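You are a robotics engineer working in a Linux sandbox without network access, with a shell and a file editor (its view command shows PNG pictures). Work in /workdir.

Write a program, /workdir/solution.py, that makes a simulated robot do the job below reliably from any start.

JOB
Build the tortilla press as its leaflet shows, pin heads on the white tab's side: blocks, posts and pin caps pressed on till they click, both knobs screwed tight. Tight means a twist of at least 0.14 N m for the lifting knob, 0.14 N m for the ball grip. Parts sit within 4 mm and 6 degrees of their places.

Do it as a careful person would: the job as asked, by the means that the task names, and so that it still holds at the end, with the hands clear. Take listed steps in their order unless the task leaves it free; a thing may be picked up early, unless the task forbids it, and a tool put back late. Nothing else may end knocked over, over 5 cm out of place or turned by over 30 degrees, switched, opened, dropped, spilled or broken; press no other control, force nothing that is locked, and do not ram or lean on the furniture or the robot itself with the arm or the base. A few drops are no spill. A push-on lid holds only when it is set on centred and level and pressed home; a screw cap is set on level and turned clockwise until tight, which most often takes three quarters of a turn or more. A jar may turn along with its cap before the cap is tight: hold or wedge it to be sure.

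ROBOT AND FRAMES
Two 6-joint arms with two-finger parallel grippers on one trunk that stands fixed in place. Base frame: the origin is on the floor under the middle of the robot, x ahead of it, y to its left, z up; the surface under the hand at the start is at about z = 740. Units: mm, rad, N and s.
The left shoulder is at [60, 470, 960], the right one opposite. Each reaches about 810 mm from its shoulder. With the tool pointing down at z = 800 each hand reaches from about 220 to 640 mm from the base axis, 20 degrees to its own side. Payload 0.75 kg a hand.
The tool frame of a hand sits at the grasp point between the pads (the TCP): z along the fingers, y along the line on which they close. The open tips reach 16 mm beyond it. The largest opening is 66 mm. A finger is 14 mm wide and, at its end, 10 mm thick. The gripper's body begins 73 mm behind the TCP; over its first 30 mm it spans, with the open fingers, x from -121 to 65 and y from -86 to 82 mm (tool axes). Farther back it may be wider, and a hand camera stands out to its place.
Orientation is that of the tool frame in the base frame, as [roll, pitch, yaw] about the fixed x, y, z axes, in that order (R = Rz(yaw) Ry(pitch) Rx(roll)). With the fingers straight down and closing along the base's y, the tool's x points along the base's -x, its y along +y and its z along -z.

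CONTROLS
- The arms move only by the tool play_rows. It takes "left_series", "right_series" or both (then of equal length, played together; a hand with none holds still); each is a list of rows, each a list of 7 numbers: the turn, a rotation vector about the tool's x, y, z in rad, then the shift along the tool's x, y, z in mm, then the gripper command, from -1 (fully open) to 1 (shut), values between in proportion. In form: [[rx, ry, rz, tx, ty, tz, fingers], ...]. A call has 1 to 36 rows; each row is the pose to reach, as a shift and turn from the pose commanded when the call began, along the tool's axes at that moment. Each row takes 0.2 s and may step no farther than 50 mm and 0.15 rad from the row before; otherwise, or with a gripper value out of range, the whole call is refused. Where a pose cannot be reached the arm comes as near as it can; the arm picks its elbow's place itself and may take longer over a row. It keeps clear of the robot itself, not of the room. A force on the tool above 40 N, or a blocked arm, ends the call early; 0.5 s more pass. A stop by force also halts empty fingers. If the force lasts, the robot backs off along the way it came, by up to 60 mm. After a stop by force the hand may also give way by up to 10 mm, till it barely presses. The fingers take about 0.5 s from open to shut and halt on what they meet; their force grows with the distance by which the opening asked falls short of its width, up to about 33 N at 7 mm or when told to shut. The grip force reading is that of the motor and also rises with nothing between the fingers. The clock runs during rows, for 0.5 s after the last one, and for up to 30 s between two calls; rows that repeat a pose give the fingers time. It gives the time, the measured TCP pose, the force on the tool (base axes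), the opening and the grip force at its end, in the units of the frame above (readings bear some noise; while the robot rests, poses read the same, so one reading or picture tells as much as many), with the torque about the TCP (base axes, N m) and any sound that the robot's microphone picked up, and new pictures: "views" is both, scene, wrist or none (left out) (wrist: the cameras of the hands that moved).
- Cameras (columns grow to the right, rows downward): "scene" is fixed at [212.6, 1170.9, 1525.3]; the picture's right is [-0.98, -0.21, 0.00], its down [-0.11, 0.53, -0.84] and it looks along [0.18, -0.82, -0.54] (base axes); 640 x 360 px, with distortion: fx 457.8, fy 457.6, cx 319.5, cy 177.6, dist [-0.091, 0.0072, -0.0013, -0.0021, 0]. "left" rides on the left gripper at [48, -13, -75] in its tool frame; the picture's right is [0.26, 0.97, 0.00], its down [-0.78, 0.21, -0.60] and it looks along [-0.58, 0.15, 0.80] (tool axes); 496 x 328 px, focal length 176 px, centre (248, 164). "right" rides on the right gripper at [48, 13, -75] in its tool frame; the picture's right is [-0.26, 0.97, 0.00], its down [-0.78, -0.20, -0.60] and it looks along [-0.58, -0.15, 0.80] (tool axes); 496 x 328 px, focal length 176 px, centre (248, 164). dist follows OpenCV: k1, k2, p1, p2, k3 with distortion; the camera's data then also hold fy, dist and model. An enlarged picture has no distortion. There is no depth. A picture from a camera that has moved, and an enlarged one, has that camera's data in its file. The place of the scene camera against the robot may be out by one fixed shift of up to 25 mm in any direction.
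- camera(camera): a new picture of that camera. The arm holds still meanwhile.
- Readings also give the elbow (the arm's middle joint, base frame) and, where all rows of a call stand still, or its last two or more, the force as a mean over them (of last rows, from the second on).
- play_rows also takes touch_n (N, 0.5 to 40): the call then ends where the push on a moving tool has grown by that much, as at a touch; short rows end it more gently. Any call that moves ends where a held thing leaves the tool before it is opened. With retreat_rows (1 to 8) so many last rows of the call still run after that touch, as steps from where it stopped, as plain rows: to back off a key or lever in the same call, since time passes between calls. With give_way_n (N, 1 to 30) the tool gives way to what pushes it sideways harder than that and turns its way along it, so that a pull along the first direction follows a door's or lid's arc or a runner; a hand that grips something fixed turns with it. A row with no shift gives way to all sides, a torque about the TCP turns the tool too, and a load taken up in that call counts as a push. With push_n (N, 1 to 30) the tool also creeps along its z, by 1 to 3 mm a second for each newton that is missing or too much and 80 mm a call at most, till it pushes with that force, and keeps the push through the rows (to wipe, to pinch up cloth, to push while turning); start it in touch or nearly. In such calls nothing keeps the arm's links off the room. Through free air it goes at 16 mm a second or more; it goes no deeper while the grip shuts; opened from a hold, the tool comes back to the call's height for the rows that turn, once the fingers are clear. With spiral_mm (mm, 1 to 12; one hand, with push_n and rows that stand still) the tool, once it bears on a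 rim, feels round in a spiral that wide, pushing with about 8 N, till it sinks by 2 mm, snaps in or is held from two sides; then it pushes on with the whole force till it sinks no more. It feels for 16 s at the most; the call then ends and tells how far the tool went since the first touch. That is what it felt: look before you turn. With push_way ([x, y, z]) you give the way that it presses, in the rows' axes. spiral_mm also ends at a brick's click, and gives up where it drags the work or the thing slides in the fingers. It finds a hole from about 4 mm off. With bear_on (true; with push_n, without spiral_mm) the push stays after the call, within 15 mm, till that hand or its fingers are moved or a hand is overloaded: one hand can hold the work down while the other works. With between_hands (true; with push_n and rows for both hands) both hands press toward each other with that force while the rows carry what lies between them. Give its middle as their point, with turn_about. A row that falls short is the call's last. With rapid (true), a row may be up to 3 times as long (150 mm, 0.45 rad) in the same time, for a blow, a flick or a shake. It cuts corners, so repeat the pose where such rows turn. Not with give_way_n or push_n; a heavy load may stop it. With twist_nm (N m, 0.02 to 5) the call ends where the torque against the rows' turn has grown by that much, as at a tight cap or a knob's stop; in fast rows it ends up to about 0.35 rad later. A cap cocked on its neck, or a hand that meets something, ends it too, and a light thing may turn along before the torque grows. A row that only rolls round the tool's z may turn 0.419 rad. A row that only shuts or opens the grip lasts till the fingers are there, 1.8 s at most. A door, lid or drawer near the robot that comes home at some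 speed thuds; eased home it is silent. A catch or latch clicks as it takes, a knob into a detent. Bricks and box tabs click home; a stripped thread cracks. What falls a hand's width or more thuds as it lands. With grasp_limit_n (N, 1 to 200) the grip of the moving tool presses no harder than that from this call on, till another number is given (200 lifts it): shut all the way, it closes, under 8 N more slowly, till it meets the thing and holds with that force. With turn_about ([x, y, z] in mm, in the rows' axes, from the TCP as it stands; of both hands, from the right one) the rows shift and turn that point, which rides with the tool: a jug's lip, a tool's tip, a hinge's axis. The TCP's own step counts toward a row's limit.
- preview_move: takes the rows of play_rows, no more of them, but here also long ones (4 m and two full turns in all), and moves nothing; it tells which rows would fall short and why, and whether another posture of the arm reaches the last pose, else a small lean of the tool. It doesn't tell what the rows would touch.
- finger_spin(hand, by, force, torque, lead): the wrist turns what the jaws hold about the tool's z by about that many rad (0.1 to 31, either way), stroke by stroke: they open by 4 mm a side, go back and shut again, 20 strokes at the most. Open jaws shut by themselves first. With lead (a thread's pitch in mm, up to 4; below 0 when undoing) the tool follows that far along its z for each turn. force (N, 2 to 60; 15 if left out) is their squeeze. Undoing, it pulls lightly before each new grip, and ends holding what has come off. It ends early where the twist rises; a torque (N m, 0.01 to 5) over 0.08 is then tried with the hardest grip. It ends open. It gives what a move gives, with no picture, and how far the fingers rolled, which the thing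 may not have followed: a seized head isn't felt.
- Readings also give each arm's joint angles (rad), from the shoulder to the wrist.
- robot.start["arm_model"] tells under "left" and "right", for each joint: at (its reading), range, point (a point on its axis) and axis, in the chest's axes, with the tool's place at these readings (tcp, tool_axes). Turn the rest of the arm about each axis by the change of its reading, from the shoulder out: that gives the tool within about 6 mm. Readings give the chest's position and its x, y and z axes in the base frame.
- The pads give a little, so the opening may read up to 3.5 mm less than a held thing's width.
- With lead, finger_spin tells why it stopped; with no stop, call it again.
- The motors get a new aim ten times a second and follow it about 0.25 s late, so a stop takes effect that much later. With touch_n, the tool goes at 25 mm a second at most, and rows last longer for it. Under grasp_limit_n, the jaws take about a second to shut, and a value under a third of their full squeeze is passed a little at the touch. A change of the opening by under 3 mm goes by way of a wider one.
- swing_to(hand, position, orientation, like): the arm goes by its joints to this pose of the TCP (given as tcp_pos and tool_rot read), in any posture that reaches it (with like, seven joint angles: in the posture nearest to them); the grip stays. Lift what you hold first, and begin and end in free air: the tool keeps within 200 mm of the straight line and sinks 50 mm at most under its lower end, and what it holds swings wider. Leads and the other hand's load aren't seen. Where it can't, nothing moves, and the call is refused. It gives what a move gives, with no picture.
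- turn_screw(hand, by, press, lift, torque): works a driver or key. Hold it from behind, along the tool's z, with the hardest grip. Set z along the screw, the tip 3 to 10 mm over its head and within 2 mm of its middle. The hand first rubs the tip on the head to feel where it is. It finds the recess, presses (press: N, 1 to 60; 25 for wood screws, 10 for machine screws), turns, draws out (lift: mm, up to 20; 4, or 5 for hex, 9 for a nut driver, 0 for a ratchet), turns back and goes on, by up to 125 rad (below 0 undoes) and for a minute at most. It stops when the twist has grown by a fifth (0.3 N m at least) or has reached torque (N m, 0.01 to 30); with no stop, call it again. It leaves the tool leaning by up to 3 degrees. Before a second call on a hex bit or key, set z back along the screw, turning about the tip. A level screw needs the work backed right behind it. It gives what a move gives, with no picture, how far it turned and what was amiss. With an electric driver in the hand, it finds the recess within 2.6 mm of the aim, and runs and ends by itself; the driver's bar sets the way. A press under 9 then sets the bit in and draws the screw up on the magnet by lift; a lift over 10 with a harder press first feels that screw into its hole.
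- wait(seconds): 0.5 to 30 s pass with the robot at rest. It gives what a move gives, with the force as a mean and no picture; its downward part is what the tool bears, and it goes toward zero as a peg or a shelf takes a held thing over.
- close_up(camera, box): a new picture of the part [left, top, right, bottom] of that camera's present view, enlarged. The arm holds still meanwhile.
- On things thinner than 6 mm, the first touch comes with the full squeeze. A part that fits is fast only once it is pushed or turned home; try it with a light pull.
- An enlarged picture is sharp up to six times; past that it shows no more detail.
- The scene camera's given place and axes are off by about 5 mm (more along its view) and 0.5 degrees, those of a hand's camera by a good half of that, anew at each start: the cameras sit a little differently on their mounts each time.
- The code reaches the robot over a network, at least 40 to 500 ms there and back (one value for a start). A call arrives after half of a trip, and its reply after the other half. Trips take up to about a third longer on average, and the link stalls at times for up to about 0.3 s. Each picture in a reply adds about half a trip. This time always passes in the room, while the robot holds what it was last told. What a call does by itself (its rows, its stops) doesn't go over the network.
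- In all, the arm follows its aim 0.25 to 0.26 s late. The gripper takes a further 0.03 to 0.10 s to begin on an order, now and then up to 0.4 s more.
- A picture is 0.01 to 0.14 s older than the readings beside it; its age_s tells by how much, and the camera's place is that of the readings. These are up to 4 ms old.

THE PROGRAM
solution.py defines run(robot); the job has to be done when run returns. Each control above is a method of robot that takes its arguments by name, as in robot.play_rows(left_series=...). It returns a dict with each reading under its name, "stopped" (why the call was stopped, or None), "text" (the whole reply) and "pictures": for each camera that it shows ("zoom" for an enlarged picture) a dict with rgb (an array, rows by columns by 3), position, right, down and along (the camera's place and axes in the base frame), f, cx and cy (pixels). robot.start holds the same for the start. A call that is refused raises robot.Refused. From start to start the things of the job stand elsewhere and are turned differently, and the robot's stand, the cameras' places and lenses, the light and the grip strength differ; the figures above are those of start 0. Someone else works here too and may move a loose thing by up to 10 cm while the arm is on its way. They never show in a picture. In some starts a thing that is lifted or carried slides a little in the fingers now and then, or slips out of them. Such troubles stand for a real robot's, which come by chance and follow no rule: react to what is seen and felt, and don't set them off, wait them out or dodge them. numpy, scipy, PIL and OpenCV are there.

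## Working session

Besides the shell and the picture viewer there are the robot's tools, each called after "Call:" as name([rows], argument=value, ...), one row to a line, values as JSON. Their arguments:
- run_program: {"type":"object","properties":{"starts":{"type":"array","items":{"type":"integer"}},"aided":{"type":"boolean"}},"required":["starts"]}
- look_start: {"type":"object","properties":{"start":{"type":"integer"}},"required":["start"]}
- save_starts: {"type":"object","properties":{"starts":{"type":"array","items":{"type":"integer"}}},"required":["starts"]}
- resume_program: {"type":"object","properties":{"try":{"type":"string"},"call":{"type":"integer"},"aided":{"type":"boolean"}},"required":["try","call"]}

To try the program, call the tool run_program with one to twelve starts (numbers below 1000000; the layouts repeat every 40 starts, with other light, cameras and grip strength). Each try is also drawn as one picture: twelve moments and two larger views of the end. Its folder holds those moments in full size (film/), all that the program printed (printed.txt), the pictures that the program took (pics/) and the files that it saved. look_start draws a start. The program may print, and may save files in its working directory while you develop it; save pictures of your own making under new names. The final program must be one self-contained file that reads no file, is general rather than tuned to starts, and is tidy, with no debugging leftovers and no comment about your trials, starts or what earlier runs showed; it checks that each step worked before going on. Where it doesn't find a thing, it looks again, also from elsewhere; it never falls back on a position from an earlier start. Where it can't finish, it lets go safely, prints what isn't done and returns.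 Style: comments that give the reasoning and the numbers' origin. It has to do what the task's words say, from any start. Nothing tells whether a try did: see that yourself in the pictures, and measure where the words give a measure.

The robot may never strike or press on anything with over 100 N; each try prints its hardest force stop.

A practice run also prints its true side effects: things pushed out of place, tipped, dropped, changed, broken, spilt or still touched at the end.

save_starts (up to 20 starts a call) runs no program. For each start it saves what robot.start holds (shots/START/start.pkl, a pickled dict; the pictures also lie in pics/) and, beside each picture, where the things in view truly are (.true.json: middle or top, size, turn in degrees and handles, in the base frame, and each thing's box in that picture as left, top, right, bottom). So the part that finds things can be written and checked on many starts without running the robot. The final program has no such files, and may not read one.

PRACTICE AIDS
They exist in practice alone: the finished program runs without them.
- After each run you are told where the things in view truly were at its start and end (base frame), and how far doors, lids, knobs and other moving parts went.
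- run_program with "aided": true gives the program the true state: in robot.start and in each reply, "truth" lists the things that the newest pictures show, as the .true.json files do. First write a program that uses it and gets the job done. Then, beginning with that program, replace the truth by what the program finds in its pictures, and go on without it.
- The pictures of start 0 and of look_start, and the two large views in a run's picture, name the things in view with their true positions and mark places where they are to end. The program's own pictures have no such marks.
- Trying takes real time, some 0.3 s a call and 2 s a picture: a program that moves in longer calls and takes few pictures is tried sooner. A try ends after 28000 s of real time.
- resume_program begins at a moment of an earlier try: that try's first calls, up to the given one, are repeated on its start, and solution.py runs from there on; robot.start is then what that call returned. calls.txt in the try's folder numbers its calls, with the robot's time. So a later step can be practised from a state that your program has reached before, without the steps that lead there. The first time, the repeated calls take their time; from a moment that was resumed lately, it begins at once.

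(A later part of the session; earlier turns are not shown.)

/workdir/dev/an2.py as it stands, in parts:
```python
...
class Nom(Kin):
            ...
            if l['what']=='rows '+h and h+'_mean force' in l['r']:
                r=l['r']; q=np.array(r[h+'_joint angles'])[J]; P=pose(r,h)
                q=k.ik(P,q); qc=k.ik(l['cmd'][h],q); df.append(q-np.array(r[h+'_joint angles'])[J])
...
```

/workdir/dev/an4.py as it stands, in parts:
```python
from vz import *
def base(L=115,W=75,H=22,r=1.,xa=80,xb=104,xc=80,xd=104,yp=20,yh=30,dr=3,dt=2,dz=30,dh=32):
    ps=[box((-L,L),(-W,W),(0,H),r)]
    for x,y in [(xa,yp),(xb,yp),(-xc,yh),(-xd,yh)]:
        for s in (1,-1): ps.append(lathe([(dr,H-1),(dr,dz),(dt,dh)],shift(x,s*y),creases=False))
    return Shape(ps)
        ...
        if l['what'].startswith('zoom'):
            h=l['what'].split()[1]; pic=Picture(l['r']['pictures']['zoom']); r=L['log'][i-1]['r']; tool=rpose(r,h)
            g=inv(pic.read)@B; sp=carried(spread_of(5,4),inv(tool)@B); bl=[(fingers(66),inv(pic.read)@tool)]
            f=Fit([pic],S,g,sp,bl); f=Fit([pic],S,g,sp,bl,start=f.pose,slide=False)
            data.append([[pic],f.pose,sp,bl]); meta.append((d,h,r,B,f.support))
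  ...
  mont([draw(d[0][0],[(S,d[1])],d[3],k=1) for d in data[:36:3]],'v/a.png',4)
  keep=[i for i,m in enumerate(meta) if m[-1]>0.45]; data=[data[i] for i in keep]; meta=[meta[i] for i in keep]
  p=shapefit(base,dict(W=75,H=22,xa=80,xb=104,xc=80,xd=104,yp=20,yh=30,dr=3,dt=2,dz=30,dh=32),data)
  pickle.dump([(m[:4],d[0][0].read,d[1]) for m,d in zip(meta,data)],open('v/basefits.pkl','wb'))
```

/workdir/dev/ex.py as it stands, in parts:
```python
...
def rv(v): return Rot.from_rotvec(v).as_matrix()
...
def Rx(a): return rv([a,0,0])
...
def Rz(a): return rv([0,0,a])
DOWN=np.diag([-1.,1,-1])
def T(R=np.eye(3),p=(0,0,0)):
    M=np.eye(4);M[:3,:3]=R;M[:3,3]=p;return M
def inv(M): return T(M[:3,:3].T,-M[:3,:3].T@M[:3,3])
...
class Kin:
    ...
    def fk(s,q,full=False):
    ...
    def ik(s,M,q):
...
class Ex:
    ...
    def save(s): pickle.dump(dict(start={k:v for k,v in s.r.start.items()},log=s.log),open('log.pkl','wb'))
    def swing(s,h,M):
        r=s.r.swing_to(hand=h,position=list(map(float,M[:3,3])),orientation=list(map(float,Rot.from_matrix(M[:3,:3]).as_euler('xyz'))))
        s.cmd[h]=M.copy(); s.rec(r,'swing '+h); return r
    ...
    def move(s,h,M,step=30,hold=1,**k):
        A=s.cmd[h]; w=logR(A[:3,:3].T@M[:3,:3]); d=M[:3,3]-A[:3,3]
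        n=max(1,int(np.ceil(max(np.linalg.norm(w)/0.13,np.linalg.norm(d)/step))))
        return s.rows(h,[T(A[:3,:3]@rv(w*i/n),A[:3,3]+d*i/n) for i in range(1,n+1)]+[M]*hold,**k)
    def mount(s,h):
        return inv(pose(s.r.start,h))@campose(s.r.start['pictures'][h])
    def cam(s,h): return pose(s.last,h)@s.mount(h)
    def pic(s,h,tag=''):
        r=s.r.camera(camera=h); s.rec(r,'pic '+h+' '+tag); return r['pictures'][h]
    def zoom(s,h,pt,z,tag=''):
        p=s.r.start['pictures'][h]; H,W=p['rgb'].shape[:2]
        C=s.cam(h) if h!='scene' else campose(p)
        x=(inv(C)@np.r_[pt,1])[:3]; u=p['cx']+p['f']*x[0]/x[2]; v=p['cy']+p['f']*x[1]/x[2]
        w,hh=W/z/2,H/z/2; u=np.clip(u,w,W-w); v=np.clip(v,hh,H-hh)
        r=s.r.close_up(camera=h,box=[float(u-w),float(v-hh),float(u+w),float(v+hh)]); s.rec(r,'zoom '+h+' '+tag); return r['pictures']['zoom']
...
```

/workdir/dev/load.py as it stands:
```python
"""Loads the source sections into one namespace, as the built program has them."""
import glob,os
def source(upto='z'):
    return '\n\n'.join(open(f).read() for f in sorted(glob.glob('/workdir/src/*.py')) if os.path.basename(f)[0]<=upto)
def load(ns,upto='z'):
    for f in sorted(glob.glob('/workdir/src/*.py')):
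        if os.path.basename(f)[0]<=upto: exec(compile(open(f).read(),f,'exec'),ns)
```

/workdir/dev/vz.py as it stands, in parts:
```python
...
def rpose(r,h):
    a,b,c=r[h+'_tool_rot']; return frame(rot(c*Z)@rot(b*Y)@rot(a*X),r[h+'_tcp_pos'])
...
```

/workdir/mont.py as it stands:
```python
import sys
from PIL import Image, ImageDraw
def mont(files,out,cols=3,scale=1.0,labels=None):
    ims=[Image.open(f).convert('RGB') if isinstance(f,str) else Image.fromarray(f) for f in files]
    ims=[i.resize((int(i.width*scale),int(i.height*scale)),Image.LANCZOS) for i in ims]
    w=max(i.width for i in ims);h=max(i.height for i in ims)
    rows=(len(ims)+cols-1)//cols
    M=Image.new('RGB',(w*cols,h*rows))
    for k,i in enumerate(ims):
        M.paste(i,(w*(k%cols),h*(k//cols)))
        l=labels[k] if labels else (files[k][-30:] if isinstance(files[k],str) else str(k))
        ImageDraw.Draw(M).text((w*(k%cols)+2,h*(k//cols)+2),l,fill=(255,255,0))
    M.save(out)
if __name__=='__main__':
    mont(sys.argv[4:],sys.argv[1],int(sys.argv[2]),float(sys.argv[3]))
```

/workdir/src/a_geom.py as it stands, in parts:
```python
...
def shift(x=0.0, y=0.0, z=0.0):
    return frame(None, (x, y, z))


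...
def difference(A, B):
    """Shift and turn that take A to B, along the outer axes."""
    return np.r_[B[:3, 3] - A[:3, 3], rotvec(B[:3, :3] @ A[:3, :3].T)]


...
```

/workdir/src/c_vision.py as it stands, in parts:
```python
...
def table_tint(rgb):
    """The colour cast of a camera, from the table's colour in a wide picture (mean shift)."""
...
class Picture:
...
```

View /workdir/v/a.png

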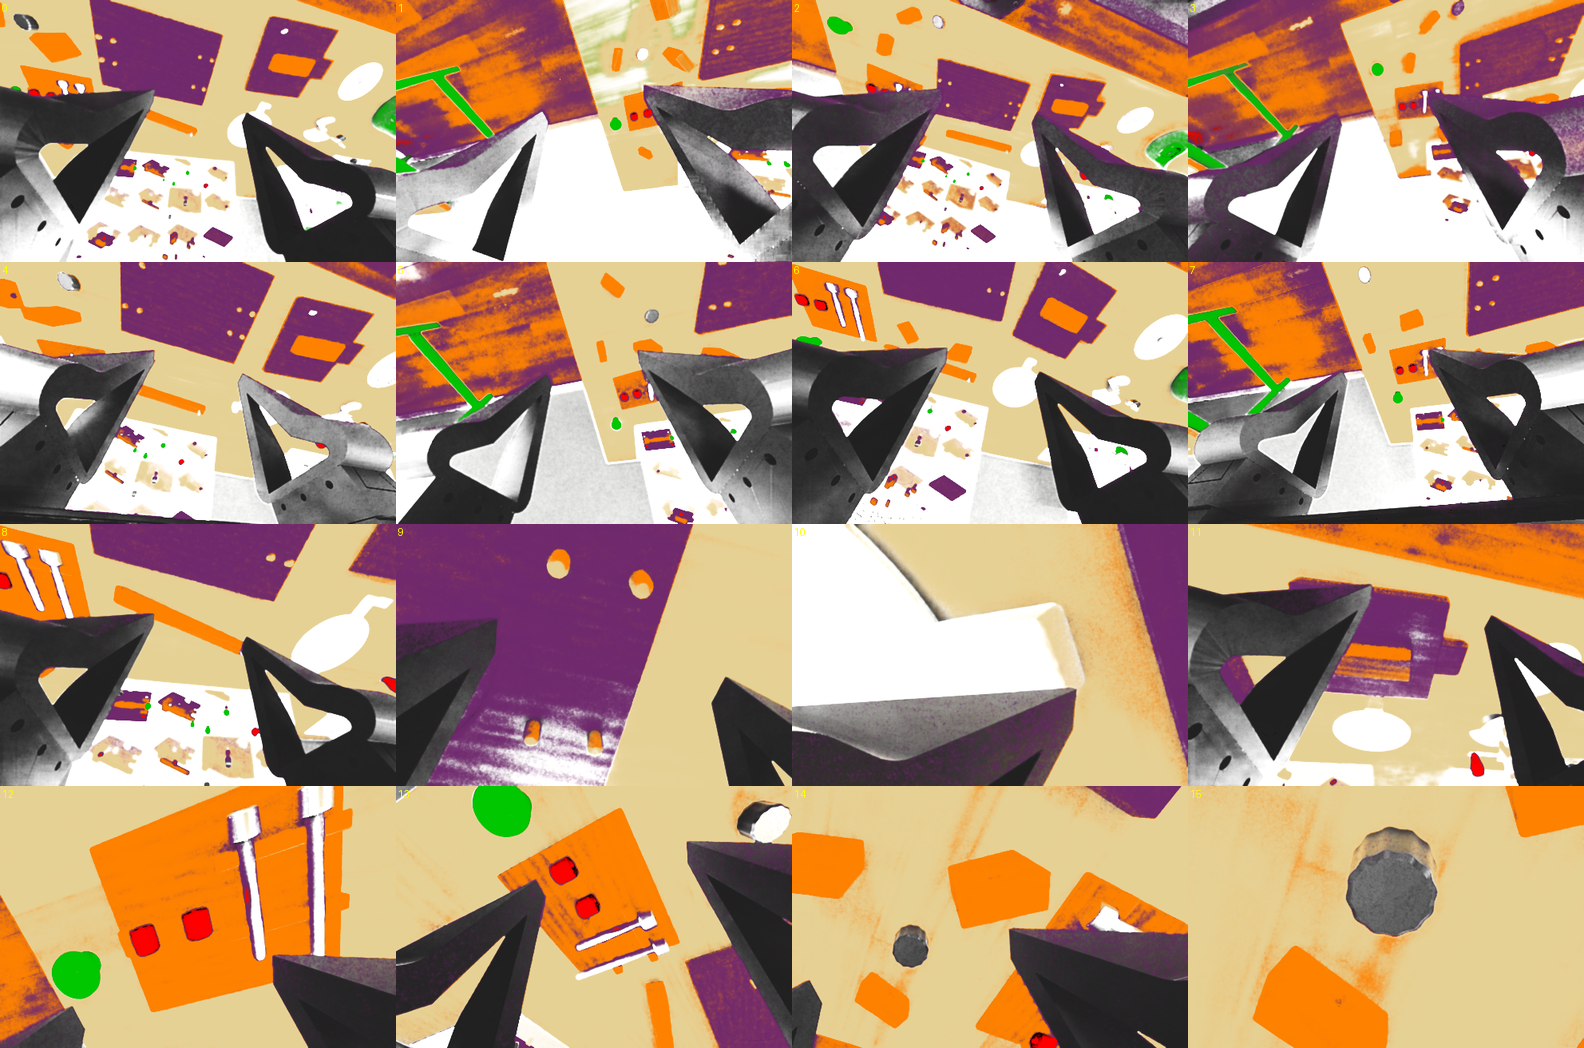

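```bash
cd /workdir; python3 - <<'E'
s=open('dev/an4.py').read()
s=s.replace("def base(L=115,W=75,H=22,r=1.,xa=80,xb=104,xc=80,xd=104,yp=20,yh=30,dr=3,dt=2,dz=30,dh=32):","def base(L=115,W=75,H=20,r=1.,xa=80,xb=104,xc=80,xd=104,yp=19,yh=30,dr=2.9,dt=1.8,dz=28,dh=31):")
s=s.replace("(0,H),r)]","(0,H),r,'dark')]").replace("shift(x,s*y),creases","shift(x,s*y),'dowel',creases")
s=s.replace("Picture(l['r']['pictures']['zoom'])","Picture(l['r']['pictures']['zoom'],table_tint(L['start']['pictures'][h]['rgb']))")
s=s.replace("f=Fit([pic],S,g,sp,bl); f=Fit([pic],S,g,sp,bl,start=f.pose,slide=False)","f=Fit([pic],S,g,sp,bl); f=Fit([pic],S,g,sp,bl,start=f.pose,slide=False); pic.steps=None; pic.odds={k:pic.odds[k] for k in ('dark','dowel')}")
s=s.replace("dict(W=75,H=22,xa=80,xb=104,xc=80,xd=104,yp=20,yh=30,dr=3,dt=2,dz=30,dh=32),data)","dict(L=115,W=75,H=20,xa=80,xc=80,yp=19,yh=30,dr=2.9,dt=1.8,dz=28,dh=31),data[::2],iters=3)").replace("m[-1]>0.45","m[-1]>0.6")
open('dev/an4.py','w').write(s)
E
time python3 dev/an4.py
cat > dev/an5.py <<'E'
from vz import *
import an2
F=pickle.load(open('v/basefits.pkl','rb'))
out={}
for (d,h,r,B),read,pose in F:
    tool=rpose(r,h); k=an2.Nom(h); q=np.array(r[h+'_joint angles'])[[0,1,3,4,5,6]]
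    _,Jm,ax,pt,As=k.fk(q,True)
    true=B@inv(pose); mount=inv(tool)@read
    e=difference(tool,true@inv(mount))
    R=tool[:3,:3]; Am=np.kron(np.eye(2),R); Ab=np.zeros((6,3)); Ab[0,0]=Ab[1,1]=1; Ab[:,2]=np.r_[np.cross(Z,tool[:3,3]-B[:3,3]),Z]
    mom=lambda v:ax@np.cross(v,[0,0,-1.])
    g=np.array([mom(As[1][:3,2])[1]*.5+mom(As[2][:3,2])[1]*.5,mom(As[2][:3,2])[2],mom(R[:,2])[3],mom(R[:,2])[4],mom(R[:,0])[5]])
    out.setdefault((d,h),[]).append((e,Jm,Am,Ab,Jm[:,1:]*g,q))
W=np.array([1,1,1,200,200,200.])
for key,rows in out.items():
    e=np.concatenate([r[0]*W for r in rows])
    for nm,mk,pr in (('joints+mount',lambda r:np.c_[r[1],r[2],r[3]],[.05]*6+[4]*3+[.006]*3+[.3,.3,.005]),
                     ('tool',lambda r:np.c_[r[2],r[3]],[10]*3+[.1]*3+[.3,.3,.005]),
                     ('joints+mount+flex',lambda r:np.c_[r[1],r[2],r[3],r[4]],[.05]*6+[4]*3+[.006]*3+[.3,.3,.005]+[.03]*5),):
        A=np.vstack([mk(r)*W[:,None] for r in rows]); pr=np.array(pr); w=np.ones(len(e))
        for it in range(10):
            x=np.linalg.solve((A.T*w)@A+np.diag(1/pr**2),A.T@(w*e)); res=(e-A@x).reshape(-1,6); w=np.repeat(1/(1+(res**2).mean(1)/1.5),6)
        print(key[0][-1],key[1],nm,len(rows),'x',np.round(np.where(pr<.2,x*57.3,x),1),'res',np.median(abs(res/W*[1,1,1,57.3,57.3,57.3]),0)*1.48)
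E
python3 dev/an5.py
```

```text
[0.85 0.83 0.89 0.83 0.87 0.85 0.84 0.89 0.84 0.84 0.87 0.87 0.89 0.89 0.84 0.89 0.89 0.85 0.81 0.88 0.84 0.75 0.92 0.93 0.89 0.94 0.91 0.53 0.88 0.85 0.89 0.92 0.93 0.93 0.85 0.89 0.47 0.84 0.88
 0.87 0.92 0.76 0.86 0.73 0.89 0.9  0.86 0.89 0.87 0.91 0.85 0.64 0.77 0.63 0.68 0.85 0.89 0.88 0.87 0.92 0.83 0.59 0.87 0.62 0.69 0.82 0.7  0.91 0.86 0.9  0.83 0.91 0.85 0.87 0.92 0.92 0.84 0.85
 0.87 0.85 0.89 0.83 0.87 0.87 0.87 0.84 0.91 0.88 0.89 0.92 0.92 0.93 0.9  0.93 0.89 0.87 0.9  0.87 0.88 0.87 0.93 0.92]
L=115.07(0.12) W=74.81(0.11) H=19.38(0.19) xa=79.81(0.16) xc=80.06(0.16) yp=18.96(0.10) yh=29.91(0.10) dr=2.69(0.06) dt=2.27(0.21) dz=27.51(0.74) dh=29.32(0.41) support [0.62 0.86 0.88 0.93]
1 left joints+mount 22 x [ 0.   0.2 -0.  -0.7  0.6 -2.2 -0.6 -2.4  0.4 -0.4  0.2  0.   0.1 -0.2  0.4] res [1.167 1.129 0.995 0.269 0.377 0.098]
1 left tool 22 x [ 0.3 -0.7  2.1 -1.1  0.6  2.5 -0.1  0.3  0.4] res [1.938 0.844 0.969 0.649 0.776 0.196]
1 left joints+mount+flex 22 x [ 0.1  0.5  0.2 -0.7  0.7 -2.1 -0.5 -2.4  0.6 -0.3  0.2  0.  -0.  -0.1  0.4 -0.3 -0.4  0.1  0.2 -0.1] res [0.969 0.944 0.845 0.268 0.27  0.093]
1 right joints+mount 11 x [-0.1  0.8 -0.9 -1.   1.8  2.  -4.7 -1.1  6.3 -0.1 -0.2  0.   0.1  0.1  0.4] res [1.15  0.922 1.019 0.226 0.391 0.097]
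1 right tool 11 x [-8.1 -4.7  9.9  1.5 -1.3  1.5  0.1 -0.2  0.3] res [1.7   0.91  0.494 0.317 0.855 0.417]
1 right joints+mount+flex 11 x [-0.1  1.2 -0.6 -1.   1.8  2.  -4.7 -1.3  6.2 -0.1 -0.2  0.   0.1  0.   0.4 -0.4 -0.4  0.   0.3  0. ] res [0.991 1.033 1.151 0.228 0.421 0.1  ]
2 left joints+mount 21 x [-0.1 -0.7  1.   1.4 -1.9  2.3  5.4  2.2  1.4  0.   0.1 -0.  -0.5  0.5  0.1] res [1.622 1.381 0.857 0.267 0.226 0.205]
2 left tool 21 x [ 5.  -0.9  0.4  1.5 -0.8 -2.7 -0.4  0.1  0.2] res [4.178 2.053 1.818 0.696 1.023 0.484]
2 left joints+mount+flex 21 x [-0.1 -0.7  0.2  1.5 -1.8  2.3  4.9  1.9  1.6  0.1  0.1 -0.  -0.4  0.4  0.1 -0.2  1.1  0.7 -0.1  0.3] res [1.488 1.275 1.078 0.386 0.347 0.122]
2 right joints+mount 11 x [ 0.4  0.8 -0.9 -2.7  2.3 -0.9 -0.1 -1.5  0.8 -0.3  0.2 -0.   0.1  0.2  0.1] res [0.71  1.144 1.322 0.177 0.297 0.082]
2 right tool 11 x [-2.6 -7.   4.3  1.9 -1.1 -3.1  0.1 -0.2 -0.2] res [5.473 1.254 2.169 0.873 2.11  0.635]
2 right joints+mount+flex 11 x [ 0.4  1.8 -0.2 -2.7  2.4 -0.8  0.  -1.3 -0.5 -0.4  0.2 -0.   0.1  0.1  0.1 -1.1 -0.9 -0.2 -0.1  0. ] res [0.986 1.057 0.978 0.225 0.253 0.093]
3 left joints+mount 22 x [-1.1  0.6 -0.9  1.1  2.7  0.4  0.3 -0.4  3.5 -0.3  0.2 -0.   0.4 -0.4 -0.1] res [1.197 1.126 1.09  0.175 0.341 0.082]
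3 left tool 22 x [ 1.7  3.5  2.2 -0.2  2.2 -1.7  0.3  0.4 -0.1] res [3.159 7.47  3.048 1.83  0.795 0.383]
3 left joints+mount+flex 22 x [-1.1  0.9 -0.4  1.1  2.8  0.4  0.6 -0.5  3.4 -0.2  0.2 -0.   0.3 -0.2 -0.2 -0.3 -0.6 -0.2  0.3 -0.1] res [1.06  1.137 0.63  0.191 0.365 0.087]
3 right joints+mount 12 x [-0.3  0.4 -0.1 -0.1  0.6 -1.5 -0.7  1.   0.2  0.2 -0.1 -0.   0.1  0.1  0.2] res [0.719 1.218 0.782 0.138 0.127 0.063]
3 right tool 12 x [-2.6 -1.9  3.7  1.  -0.2 -1.4  0.2 -0.4  0.1] res [2.493 1.625 1.163 0.496 0.571 0.226]
3 right joints+mount+flex 12 x [-0.3  0.4  0.6 -0.1  0.6 -1.5 -0.7  0.9  0.1  0.2 -0.1 -0.   0.1  0.1  0.2  0.  -0.7 -0.1  0.1 -0.1] res [0.724 1.155 0.831 0.167 0.138 0.071]
real	0m50.622s
user	0m49.874s
sys	0m0.948s
```

```bash
cd /workdir; cat > solution.py <<'E'
import sys; sys.path.insert(0,'/workdir/dev')
from ex import *
from an2 import Nom
def run(robot):
    e=Ex(robot); h='left'; k=Nom(h); rng=np.random.default_rng(2)
    e.swing('right',T(DOWN,[300,-300,1050]))
    def Q(): return np.array(e.last[h+'_joint angles'])[J]
    q=Q(); cnt=0
    while cnt<24:
        R=Rz(rng.uniform(-1.,1.))@rv([*rng.uniform(-.5,.5,2),0])@DOWN
        p=np.array([rng.uniform(260,600),rng.uniform(-50,450),rng.uniform(900,1000)]); M=T(R,p); q2=k.ik(M,q)
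        if np.linalg.norm(k.fk(q2)[:3,3]-p)>0.1 or q2[2]<0.6 or abs(q2[3])>1.3 or q2[4]<0.3 or q2[4]>2.0 or abs(q2[5])>2.8 or q2[1]>1.15: continue
        cnt+=1; e.swing(h,M); e.rows(h,[M]*3); e.log[-1]['what']='afterswing'
    for p in ([400,200,870],[420,10,870]):
        M=T(DOWN,p); e.swing(h,M); q0=k.ik(M,Q())
        f=np.array([.007,.016,.014,.008,.008,.007]); s=np.array([1,1,1,1,-1,1.])
        for mode in ('slow','fast','dither'):
          for i in range(10):
            qc=q0+rng.normal(0,1,6)*.003
            if mode=='slow': seq=[qc-s*(f*2+.012)*a for a in (.6,1,.7,.4,.2,.1,0,0)]
            elif mode=='fast': seq=[qc-s*(f*2+.012)*a for a in (1,1,0,0)]
            else: seq=[qc+s*f*a for a in (1.9,-1.6,1.4,-1.2,1.05,-.9,.7,-.5,0,0)]
            e.rows(h,[k.fk(x) for x in seq]); e.log[-1]['what']=mode
    e.save()
E
cat > dev/an8.py <<'E'
import sys; sys.path.insert(0,'/workdir/dev')
from an2 import *
import glob
h='left';k=Nom(h)
for d in sorted(glob.glob(sys.argv[1])):
    L=pickle.load(open(d+'/log.pkl','rb')); R={}
    for l in L['log']:
        r=l['r']
        if h+'_mean force' not in r: continue
        qr=np.array(r[h+'_joint angles'])[J]; P=pose(r,h); q=qr; qc=k.ik(l['cmd'][h],q)
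        F,Jm,ax,pt,As=k.fk(q,True); f=np.array(r[h+'_mean force']); t=np.array(r[h+'_torque'])
        a=Jm[:3].T@f/1000; b=np.cross(ax,pt[4]-pt)@f/1000; c=ax@t
        mom=lambda v:ax@np.cross(v,[0,0,-1.])
        reg=np.array([mom(As[1][:3,2]),mom(As[1][:3,0]),mom(As[2][:3,2]),mom(F[:3,2]),mom(F[:3,0]),mom(F[:3,1])]).T
        R.setdefault(l['what'],[]).append((qc-q,a,b,c,reg,P[:3,3]-l['cmd'][h][:3,3]))
    e,a,b,c,reg,dp=[np.array(x) for x in zip(*R['afterswing'])]
    for j,cols in enumerate([[],[0,1,2,3],[2,3],[3],[3],[4]]):
        A=np.c_[a[:,j],b[:,j] if j<3 else 0*b[:,j],c[:,j],reg[:,j][:,cols]]; x,*_=np.linalg.lstsq(A,e[:,j],rcond=None)
        print(j,'coef*1000',x*1000,'res*1000',np.std(A@x-e[:,j])*1000, 'of',np.std(e[:,j])*1000)
    for m in ('slow','fast','dither'):
        e,a,b,c,reg,dp=[np.array(x) for x in zip(*R[m])]
        for sl in (slice(1,10),slice(11,20)): print(m,'e',np.round(e[sl].mean(0)*1000,1),np.round(e[sl].std(0)*1000,1),'tau',np.round((b+c)[sl].mean(0),2),'dp',np.round(dp[sl].std(0),2))
E
```

```text
(no output)
```

Call:
run_program(starts=[1,2])

```text
start 1: the program crashed; ended at 167 s after 102 calls; force stops 0; side effects: none; picture: runs/008_start1/film.png
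truly, at the start (base frame, mm): press base middle [401.0, 105.0, 756.0], turned -91.0 degrees; pressing disc middle [520.0, 375.0, 751.0], turned -91.0 degrees; top plate middle [347.0, 388.0, 759.0], turned -86.0 degrees; press lever middle [541.0, 111.0, 756.0], turned -104.0 degrees; long pin middle [529.0, -60.0, 758.0], turned 90.0 degrees; short pin middle [518.0, -94.0, 758.0], turned 90.0 degrees; hinge block middle [669.0, -144.0, 753.0], turned -136.0 degrees; hinge block middle [383.0, -176.0, 753.0], turned -19.0 degrees; lever post middle [411.0, -67.0, 773.0], turned 36.0 degrees; lever post middle [320.0, -92.0, 773.0], turned 16.0 degrees; pin cap middle [525.0, -127.0, 757.0], turned 90.0 degrees; pin cap middle [525.0, -161.0, 757.0], turned 90.0 degrees; lifting knob middle [387.0, -126.0, 750.0], turned 28.0 degrees; ball grip middle [532.0, -211.0, 759.0], turned -7.0 degrees; pin rest middle [525.0, -110.0, 748.0], turned -90.0 degrees; tortilla press leaflet middle [776.0, 173.0, 873.0], turned -87.0 degrees
truly, at the end (base frame, mm): press base middle [401.0, 105.0, 756.0], turned -91.0 degrees; pressing disc middle [520.0, 375.0, 751.0], turned -91.0 degrees; top plate middle [347.0, 388.0, 759.0], turned -86.0 degrees; press lever middle [541.0, 111.0, 756.0], turned -104.0 degrees; long pin middle [529.0, -60.0, 758.0], turned 90.0 degrees; short pin middle [518.0, -94.0, 758.0], turned 90.0 degrees; hinge block middle [669.0, -144.0, 753.0], turned -136.0 degrees; hinge block middle [383.0, -176.0, 753.0], turned -19.0 degrees; lever post middle [411.0, -67.0, 773.0], turned 36.0 degrees; lever post middle [320.0, -92.0, 773.0], turned 16.0 degrees; pin cap middle [525.0, -127.0, 757.0], turned 90.0 degrees; pin cap middle [525.0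, -161.0, 757.0], turned 90.0 degrees; lifting knob middle [387.0, -126.0, 750.0], turned 28.0 degrees; ball grip middle [532.0, -211.0, 759.0], turned -7.0 degrees; pin rest middle [525.0, -110.0, 748.0], turned -90.0 degrees; tortilla press leaflet middle [776.0, 173.0, 873.0], turned -87.0 degrees
Traceback (most recent call last):
  File "solution.py", line 23, in run
    e.rows(h,[k.fk(x) for x in seq]); e.log[-1]['what']=mode
    ~~~~~~^^^^^^^^^^^^^^^^^^^^^^^^^^
  File "/workdir/dev/ex.py", line 61, in rows
    r=s.r.play_rows(**{h+'_series':rows},**k); s.cmd[h]=Ms[-1].copy(); s.rec(r,'rows '+h)
Refused: row 2 steps farther than a row can; nothing moved

start 2: the program crashed; ended at 219 s after 102 calls; force stops 0; side effects: none; picture: runs/008_start2/film.png
truly, at the start (base frame, mm): press base middle [405.0, 98.0, 756.0], turned -91.0 degrees; pressing disc middle [548.0, 320.0, 751.0], turned 11.0 degrees; top plate middle [356.0, 393.0, 759.0], turned -83.0 degrees; press lever middle [636.0, -66.0, 756.0], turned 90.0 degrees; long pin middle [529.0, -60.0, 758.0], turned 90.0 degrees; short pin middle [518.0, -94.0, 758.0], turned 90.0 degrees; hinge block middle [283.0, 18.0, 753.0], turned 103.0 degrees; hinge block middle [404.0, -83.0, 753.0], turned 118.0 degrees; lever post middle [371.0, -185.0, 773.0], turned -57.0 degrees; lever post middle [523.0, 32.0, 773.0], turned -58.0 degrees; pin cap middle [525.0, -127.0, 757.0], turned 90.0 degrees; pin cap middle [525.0, -161.0, 757.0], turned 90.0 degrees; lifting knob middle [343.0, -65.0, 750.0], turned 166.0 degrees; ball grip middle [436.0, -188.0, 759.0], turned -103.0 degrees; pin rest middle [525.0, -110.0, 748.0], turned -90.0 degrees
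truly, at the end (base frame, mm): press base middle [405.0, 98.0, 756.0], turned -91.0 degrees; pressing disc middle [548.0, 320.0, 751.0], turned 11.0 degrees; top plate middle [356.0, 393.0, 759.0], turned -83.0 degrees; press lever middle [636.0, -66.0, 756.0], turned 90.0 degrees; long pin middle [529.0, -60.0, 758.0], turned 90.0 degrees; short pin middle [518.0, -94.0, 758.0], turned 90.0 degrees; hinge block middle [283.0, 18.0, 753.0], turned 103.0 degrees; hinge block middle [404.0, -83.0, 753.0], turned 118.0 degrees; lever post middle [371.0, -185.0, 773.0], turned -57.0 degrees; lever post middle [523.0, 32.0, 773.0], turned -58.0 degrees; pin cap middle [525.0, -127.0, 757.0], turned 90.0 degrees; pin cap middle [525.0, -161.0, 757.0], turned 90.0 degrees; lifting knob middle [343.0, -65.0, 750.0], turned 166.0 degrees; ball grip middle [436.0, -188.0, 759.0], turned -103.0 degrees; pin rest middle [525.0, -110.0, 748.0], turned -90.0 degrees; tortilla press leaflet middle [783.0, 117.0, 873.0], turned -89.0 degrees
Traceback (most recent call last):
  File "solution.py", line 23, in run
    e.rows(h,[k.fk(x) for x in seq]); e.log[-1]['what']=mode
    ~~~~~~^^^^^^^^^^^^^^^^^^^^^^^^^^
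  File "/workdir/dev/ex.py", line 61, in rows
    r=s.r.play_rows(**{h+'_series':rows},**k); s.cmd[h]=Ms[-1].copy(); s.rec(r,'rows '+h)
Refused: row 2 steps farther than a row can; nothing moved
```

```bash
cd /workdir; python3 dev/an8.py 'runs/008*'
```

```text
Traceback (most recent call last):
  File "/workdir/dev/an8.py", line 6, in <module>
    L=pickle.load(open(d+'/log.pkl','rb')); R={}
                  ~~~~^^^^^^^^^^^^^^^^^^^
FileNotFoundError: [Errno 2] No such file or directory: 'runs/008_start1/log.pkl'
```

```bash
cd /workdir; sed -i 's/(1.9,-1.6,1.4,-1.2,1.05,-.9,.7,-.5,0,0)/(1.5,-1.3,1.2,-1.1,1.0,-.85,.7,-.5,0,0)/; s/f=np.array(\[.007,.016,.014,.008,.008,.007\]); s=np.array(\[1,1,1,1,-1,1.\])/f=np.array([.007,.016,.014,.008,.008,.007]); s=np.array([1,1,1,1,-1,1.]); e.save()/' solution.py; sed -i "s/e.rows(h,\[k.fk(x) for x in seq\]); e.log\[-1\]\['what'\]=mode/e.rows(h,[k.fk(x) for x in seq],rapid=(mode=='dither')); e.log[-1]['what']=mode; e.save()/" solution.py; tail -8 solution.py
```

```text
        for mode in ('slow','fast','dither'):
          for i in range(10):
            qc=q0+rng.normal(0,1,6)*.003
            if mode=='slow': seq=[qc-s*(f*2+.012)*a for a in (.6,1,.7,.4,.2,.1,0,0)]
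            elif mode=='fast': seq=[qc-s*(f*2+.012)*a for a in (1,1,0,0)]
            else: seq=[qc+s*f*a for a in (1.5,-1.3,1.2,-1.1,1.0,-.85,.7,-.5,0,0)]
            e.rows(h,[k.fk(x) for x in seq],rapid=(mode=='dither')); e.log[-1]['what']=mode; e.save()
    e.save()
```

Call:
run_program(starts=[1], aided=true)

```text
start 1: the program ran to its end; ended at 193 s after 111 calls; force stops 0; side effects: none; picture: runs/009_start1/film.png
truly, at the start (base frame, mm): press base middle [401.0, 105.0, 756.0], turned -91.0 degrees; pressing disc middle [520.0, 375.0, 751.0], turned -91.0 degrees; top plate middle [347.0, 388.0, 759.0], turned -86.0 degrees; press lever middle [541.0, 111.0, 756.0], turned -104.0 degrees; long pin middle [529.0, -60.0, 758.0], turned 90.0 degrees; short pin middle [518.0, -94.0, 758.0], turned 90.0 degrees; hinge block middle [669.0, -144.0, 753.0], turned -136.0 degrees; hinge block middle [383.0, -176.0, 753.0], turned -19.0 degrees; lever post middle [411.0, -67.0, 773.0], turned 36.0 degrees; lever post middle [320.0, -92.0, 773.0], turned 16.0 degrees; pin cap middle [525.0, -127.0, 757.0], turned 90.0 degrees; pin cap middle [525.0, -161.0, 757.0], turned 90.0 degrees; lifting knob middle [387.0, -126.0, 750.0], turned 28.0 degrees; ball grip middle [532.0, -211.0, 759.0], turned -7.0 degrees; pin rest middle [525.0, -110.0, 748.0], turned -90.0 degrees; tortilla press leaflet middle [776.0, 173.0, 873.0], turned -87.0 degrees
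truly, at the end (base frame, mm): press base middle [401.0, 105.0, 756.0], turned -91.0 degrees; pressing disc middle [520.0, 375.0, 751.0], turned -91.0 degrees; top plate middle [347.0, 388.0, 759.0], turned -86.0 degrees; press lever middle [541.0, 111.0, 756.0], turned -104.0 degrees; long pin middle [529.0, -60.0, 758.0], turned 90.0 degrees; short pin middle [518.0, -94.0, 758.0], turned 90.0 degrees; hinge block middle [669.0, -144.0, 753.0], turned -136.0 degrees; hinge block middle [383.0, -176.0, 753.0], turned -19.0 degrees; lever post middle [411.0, -67.0, 773.0], turned 36.0 degrees; lever post middle [320.0, -92.0, 773.0], turned 16.0 degrees; pin cap middle [525.0, -127.0, 757.0], turned 90.0 degrees; pin cap middle [525.0, -161.0, 757.0], turned 90.0 degrees; lifting knob middle [387.0, -126.0, 750.0], turned 28.0 degrees; ball grip middle [532.0, -211.0, 759.0], turned -7.0 degrees; pin rest middle [525.0, -110.0, 748.0], turned -90.0 degrees; tortilla press leaflet middle [776.0, 173.0, 873.0], turned -87.0 degrees
```

```bash
cd /workdir; python3 dev/an8.py 'runs/009*'
```

```text
0 coef*1000 [  0.366 -14.336  -8.9  ] res*1000 1.8917307656069153 of 2.432133862021937
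1 coef*1000 [ -0.049  -7.93   -8.645 -12.85    0.438 -10.055  -3.166] res*1000 1.321321255538762 of 11.154118551342627
2 coef*1000 [-0.662 -6.684 -6.154 -8.319 -2.415] res*1000 2.055609684534294 of 8.509007035821018
3 coef*1000 [  2.096   0.     -9.595 -11.222] res*1000 3.0500815810975483 of 4.638815220777931
4 coef*1000 [  0.654   0.    -13.684  -5.093] res*1000 2.3929893157527173 of 4.906311710655109
5 coef*1000 [ -0.     -0.    -65.106   9.187] res*1000 4.203129829047005 of 5.339004102452161
Traceback (most recent call last):
  File "/workdir/dev/an8.py", line 21, in <module>
    e,a,b,c,reg,dp=[np.array(x) for x in zip(*R[m])]
                                              ~^^^
KeyError: 'slow'
```

```bash
cd /workdir; sed -i "s/if h+'_mean force' not in r: continue/if h not in l['cmd']: continue/; s/f=np.array(r\[h+'_mean force'\])/f=np.array(r.get(h+'_mean force',r[h+'_wrist_force']))/" dev/an8.py; python3 dev/an8.py 'runs/009*'; python3 - <<'E'
import sys; sys.path.insert(0,'/workdir/dev')
from an2 import *
L=pickle.load(open('runs/009_start1/log.pkl','rb')); k=Nom('left'); t0=0
for l in L['log'][49:]:
    r=l['r']; q=np.array(r['left_joint angles'])[J]; qc=k.ik(l['cmd']['left'],q)
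    print(l['what'],round(r['clock']-t0,1),np.round((qc-q)*1000).astype(int),np.round(pose(r,'left')[:3,3]-l['cmd']['left'][:3,3],1),r['left_wrist_force']); t0=r['clock']
    if t0>150:break
E
```

```text
0 coef*1000 [  0.366 -14.336  -8.9  ] res*1000 1.8917307656069153 of 2.432133862021937
1 coef*1000 [ -0.049  -7.93   -8.645 -12.85    0.438 -10.055  -3.166] res*1000 1.321321255538762 of 11.154118551342627
2 coef*1000 [-0.662 -6.684 -6.154 -8.319 -2.415] res*1000 2.055609684534294 of 8.509007035821018
3 coef*1000 [  2.096   0.     -9.595 -11.222] res*1000 3.0500815810975483 of 4.638815220777931
4 coef*1000 [  0.654   0.    -13.684  -5.093] res*1000 2.3929893157527173 of 4.906311710655109
5 coef*1000 [ -0.     -0.    -65.106   9.187] res*1000 4.203129829047005 of 5.339004102452161
slow e [ 1.9 -5.  -0.9  2.9 -0.4  2.7] [0.9 1.7 3.1 1.8 2.2 1.6] tau [ 0.09 -1.14 -0.75 -0.06  0.06 -0.03] dp [0.65 0.38 0.58]
slow e [ 2.5 -9.8 -6.6  2.5  0.1  2.6] [1.1 3.  4.1 2.8 1.8 0.9] tau [-0.27 -1.23 -0.44 -0.06  0.06 -0.03] dp [0.79 0.67 1.39]
fast e [ 1.2 -2.9 -1.5  4.3 -1.2  3.7] [3.  3.  6.4 1.6 4.9 3.7] tau [ 0.   -1.06 -0.87 -0.09  0.19 -0.05] dp [1.26 1.15 0.95]
fast e [ -1.9 -17.1   6.7   1.6  -5.9   1.9] [ 1.6  9.4 21.   0.9 10.1  2.6] tau [ 0.02 -1.13 -0.55 -0.06  0.13 -0.01] dp [1.11 1.64 1.72]
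dither e [ -0.4 -20.2  -6.6   0.5  -1.1  -0.5] [1.1 1.5 3.4 1.7 3.7 1.9] tau [-0.04  0.7   0.4  -0.03 -0.12 -0.01] dp [0.91 0.7  0.81]
dither e [  0.1 -24.5  -8.5  -0.3   1.7   0.5] [ 1.8  3.1 10.8  1.6  6.   1.9] tau [ 0.33  0.71  0.12 -0.02  0.   -0.  ] dp [1.04 1.22 4.15]
swing left 68.5 [ -1  -4 -15  -5   3   4] [-4.9  2.6 -6.2] [-6.8, 5.1, 0.6]
slow 2.2 [ 3 -3 -2  1  0  1] [-0.2  1.5 -2.2] [1.2, -0.7, 3.9]
slow 2.1 [ 3 -9  5  4 -4  3] [ 1.3  1.2 -2.4] [0.8, -1.3, 2.0]
slow 2.2 [ 1 -5 -4  0  3  0] [ 0.1  1.3 -2.9] [1.0, -1.5, 4.0]
slow 2.2 [ 3 -5  1  1 -2  4] [ 0.   1.7 -1.9] [-0.4, 0.4, 1.0]
slow 2.2 [ 3 -6 -1  1  0  5] [ 0.4  1.5 -2.4] [-2.6, 1.9, 2.0]
slow 2.2 [ 1 -5  0  4  1  2] [ 0.6  1.5 -2.4] [-0.1, -0.3, 3.3]
slow 2.2 [ 1 -4  0  2 -1  1] [ 0.4  1.  -1.5] [0.9, -1.5, 4.0]
slow 2.2 [ 2 -5 -1  5 -1  3] [ 0.4  1.2 -1.6] [2.2, -0.8, 3.5]
slow 2.1 [ 1 -3 -7  5  3  1] [-1.3  2.4 -3.4] [-1.1, 1.3, 1.9]
slow 2.2 [ 1 -4 -1  4 -3  5] [-0.2  1.6 -1.7] [1.4, -1.4, 3.9]
fast 1.4 [-2 -6  3  2 -6  2] [-1.  -0.3 -1.7] [0.4, -0.9, 3.6]
fast 1.3 [ 1 -3 -6  3  0  2] [-1.6  1.8 -3.4] [-2.3, 1.3, 0.6]
fast 1.4 [  1   4 -14   5   9   3] [-1.6  2.6 -2. ] [2.5, -0.3, 4.3]
fast 1.4 [ 3 -1 -5  4  1 10] [ 0.4  2.3 -1.4] [1.6, -1.3, 2.9]
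fast 1.3 [ 3 -3  4  6 -9  4] [ 1.3  2.2 -0.1] [1.4, -0.9, 3.6]
fast 1.4 [ 7 -6  1  2 -4  9] [ 1.5  3.1 -1.9] [1.2, -1.6, 3.3]
fast 1.4 [ 2 -7 10  2 -7  5] [ 2.   0.5 -0.2] [2.1, -1.7, 4.6]
fast 1.3 [-2 -2 -1  5 -2  0] [-0.3  0.9 -1.1] [1.8, -1.0, 3.2]
fast 1.4 [-2 -3  0  5  0 -1] [-0.3 -0.4 -1.5] [1.2, -0.6, 3.7]
fast 1.4 [-2 -4 -2  6  1  1] [-0.8  0.  -2.1] [1.1, -1.1, 2.9]
dither 2.5 [  0 -16  -7   0   4   2] [-2.8  1.5 -8.7] [3.2, -1.6, -0.5]
dither 2.6 [  0 -21  -6   4  -1  -1] [ -2.7   2.8 -10. ] [-0.8, -0.6, -0.5]
dither 2.6 [ -2 -22  -7   0   3  -2] [ -3.6   2.  -11. ] [4.0, -3.4, -2.3]
dither 2.6 [  1 -22  -2   0  -8   1] [-2.5  2.6 -9.7] [-1.5, 0.2, -2.7]
dither 2.5 [  2 -20  -5   1   1   4] [-2.   2.6 -9.4] [2.6, -1.2, -1.3]
dither 2.6 [ -1 -22  -8   2   0  -4] [ -3.8   3.4 -11. ] [-2.0, 2.6, -2.9]
dither 2.6 [  0 -20  -4  -2  -3   0] [-3.5  1.7 -9.9] [1.1, -1.3, -2.1]
dither 2.5 [ -2 -17  -9  -1  -4   0] [-5.   2.6 -9.9] [-2.3, 2.5, -1.7]
dither 2.6 [  0 -19 -14  -1   5  -1] [ -4.5   4.3 -11.9] [-0.8, 0.5, -2.6]
dither 2.6 [ -1 -20  -4   2  -3  -1] [-3.1  2.7 -9.5] [-0.7, 2.2, -1.1]
swing left 2.0 [  1  -2 -23  -2   8  -1] [-1.7  3.3 -8.7] [-11.8, 15.0, -0.7]
slow 2.3 [  4  -8 -20   0   9   3] [-0.3  3.6 -9.9] [-9.9, 12.0, -1.1]
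slow 2.2 [  1  -8 -10   5   2   3] [-0.2  2.8 -7.4] [5.2, -5.5, 3.1]
slow 2.2 [  4 -15   0   0  -2   2] [ 0.6  2.7 -8.8] [1.7, -0.4, 2.4]
slow 2.2 [ 3 -7 -5 -1  1  4] [ 0.2  1.7 -4.8] [3.5, -2.8, 3.0]
slow 2.2 [  3 -14   0   3  -3   2] [ 1.   2.9 -7.7] [-8.9, 12.2, 0.0]
slow 2.1 [  2 -11 -10  -2   0   3] [-1.4  3.  -9.3] [-12.5, 15.7, -1.4]
slow 2.2 [  2 -11  -9   6   0   4] [ 0.3  4.4 -9.2] [-6.1, 8.5, 1.2]
slow 2.2 [ 2 -8 -9  1  0  2] [-0.7  2.8 -6.7] [1.5, -1.2, 2.7]
slow 2.1 [ 2 -9 -7  6  1  1] [ 0.6  2.7 -6.6] [1.2, -1.6, 1.6]
```

```bash
cd /workdir; cat > solution.py <<'E'
import sys; sys.path.insert(0,'/workdir/dev')
from ex import *
from an2 import Nom
def run(robot):
    e=Ex(robot)
    e.swing('left',T(DOWN,[380,330,950])); e.swing('right',T(DOWN,[380,-300,950]))
    for h,p in (('left',[450,270,850]),('right',[450,-100,880])):
        e.move(h,T(DOWN,p))
        for g in (-1,-0.3,0.4,1):
            e.move(h,T(DOWN,p),grip=g,hold=4); print(e.last[h+'_finger_gap'])
            e.zoom(h,(pose(e.last,h)@[0,0,8,1])[:3],2.8,'finger')
        e.move(h,T(DOWN,[380,330 if h=='left' else -300,1000]),grip=-1)
    # right camera looks at the left gripper
    mt=e.mount('right')
    Rc=np.array([[1,0,0],[0,0,-1],[0,1,0.]]).T  # looks along +y
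    Rc=Rx(-0.35)@Rc
    Rt=Rc@mt[:3,:3].T
    Rt=Rx(0.9)@Rz(np.pi/2)@DOWN
    e.swing('right',T(Rt,[380,-30,960]))
    C=e.cam('right'); print(C)
    P=np.array([380,190,950.])
    for a in (0,0.8,1.57,-0.8,-1.57):
        e.move('left',T(Rz(a)@DOWN,P)) if a!=-0.8 else (e.move('left',T(DOWN,P)),e.move('left',T(Rz(a)@DOWN,P)))
        e.zoom('right',P+[0,0,70],1.0,'body'); e.zoom('right',P+[0,0,30],2.2,'body')
    e.save()
E
```

```text
(no output)
```

Call:
run_program(starts=[1], aided=true)

```text
start 1: the program ran to its end; ended at 42 s after 39 calls; force stops 0; side effects: none; picture: runs/010_start1/film.png
truly, at the start (base frame, mm): press base middle [401.0, 105.0, 756.0], turned -91.0 degrees; pressing disc middle [520.0, 375.0, 751.0], turned -91.0 degrees; top plate middle [347.0, 388.0, 759.0], turned -86.0 degrees; press lever middle [541.0, 111.0, 756.0], turned -104.0 degrees; long pin middle [529.0, -60.0, 758.0], turned 90.0 degrees; short pin middle [518.0, -94.0, 758.0], turned 90.0 degrees; hinge block middle [669.0, -144.0, 753.0], turned -136.0 degrees; hinge block middle [383.0, -176.0, 753.0], turned -19.0 degrees; lever post middle [411.0, -67.0, 773.0], turned 36.0 degrees; lever post middle [320.0, -92.0, 773.0], turned 16.0 degrees; pin cap middle [525.0, -127.0, 757.0], turned 90.0 degrees; pin cap middle [525.0, -161.0, 757.0], turned 90.0 degrees; lifting knob middle [387.0, -126.0, 750.0], turned 28.0 degrees; ball grip middle [532.0, -211.0, 759.0], turned -7.0 degrees; pin rest middle [525.0, -110.0, 748.0], turned -90.0 degrees; tortilla press leaflet middle [776.0, 173.0, 873.0], turned -87.0 degrees
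truly, at the end (base frame, mm): press base middle [401.0, 105.0, 756.0], turned -91.0 degrees; pressing disc middle [520.0, 375.0, 751.0], turned -91.0 degrees; top plate middle [347.0, 388.0, 759.0], turned -86.0 degrees; press lever middle [541.0, 111.0, 756.0], turned -104.0 degrees; long pin middle [529.0, -60.0, 758.0], turned 90.0 degrees; short pin middle [518.0, -94.0, 758.0], turned 90.0 degrees; hinge block middle [669.0, -144.0, 753.0], turned -136.0 degrees; hinge block middle [383.0, -176.0, 753.0], turned -19.0 degrees; lever post middle [411.0, -67.0, 773.0], turned 36.0 degrees; lever post middle [320.0, -92.0, 773.0], turned 16.0 degrees; pin cap middle [525.0, -127.0, 757.0], turned 90.0 degrees; pin cap middle [525.0, -161.0, 757.0], turned 90.0 degrees; lifting knob middle [387.0, -126.0, 750.0], turned 28.0 degrees; ball grip middle [532.0, -211.0, 759.0], turned -7.0 degrees; pin rest middle [525.0, -110.0, 748.0], turned -90.0 degrees; tortilla press leaflet middle [776.0, 173.0, 873.0], turned -87.0 degrees
66.1
43.1
20.0
0.0
66.3
42.8
20.0
0.1
[[  -0.964    0.219    0.15   365.373]
 [   0.16     0.031    0.987 -122.813]
 [   0.211    0.975   -0.065  960.737]
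 [   0.       0.       0.       1.   ]]
```

```bash
cd /workdir; P=$(ls -d runs/010*)/pics; python3 mont.py v/a.png 4 1 $(ls $P/*_zoom.png | head -8);  python3 mont.py v/b.png 4 1 $(ls $P/*_zoom.png | tail -10)
```

```text
(no output)
```

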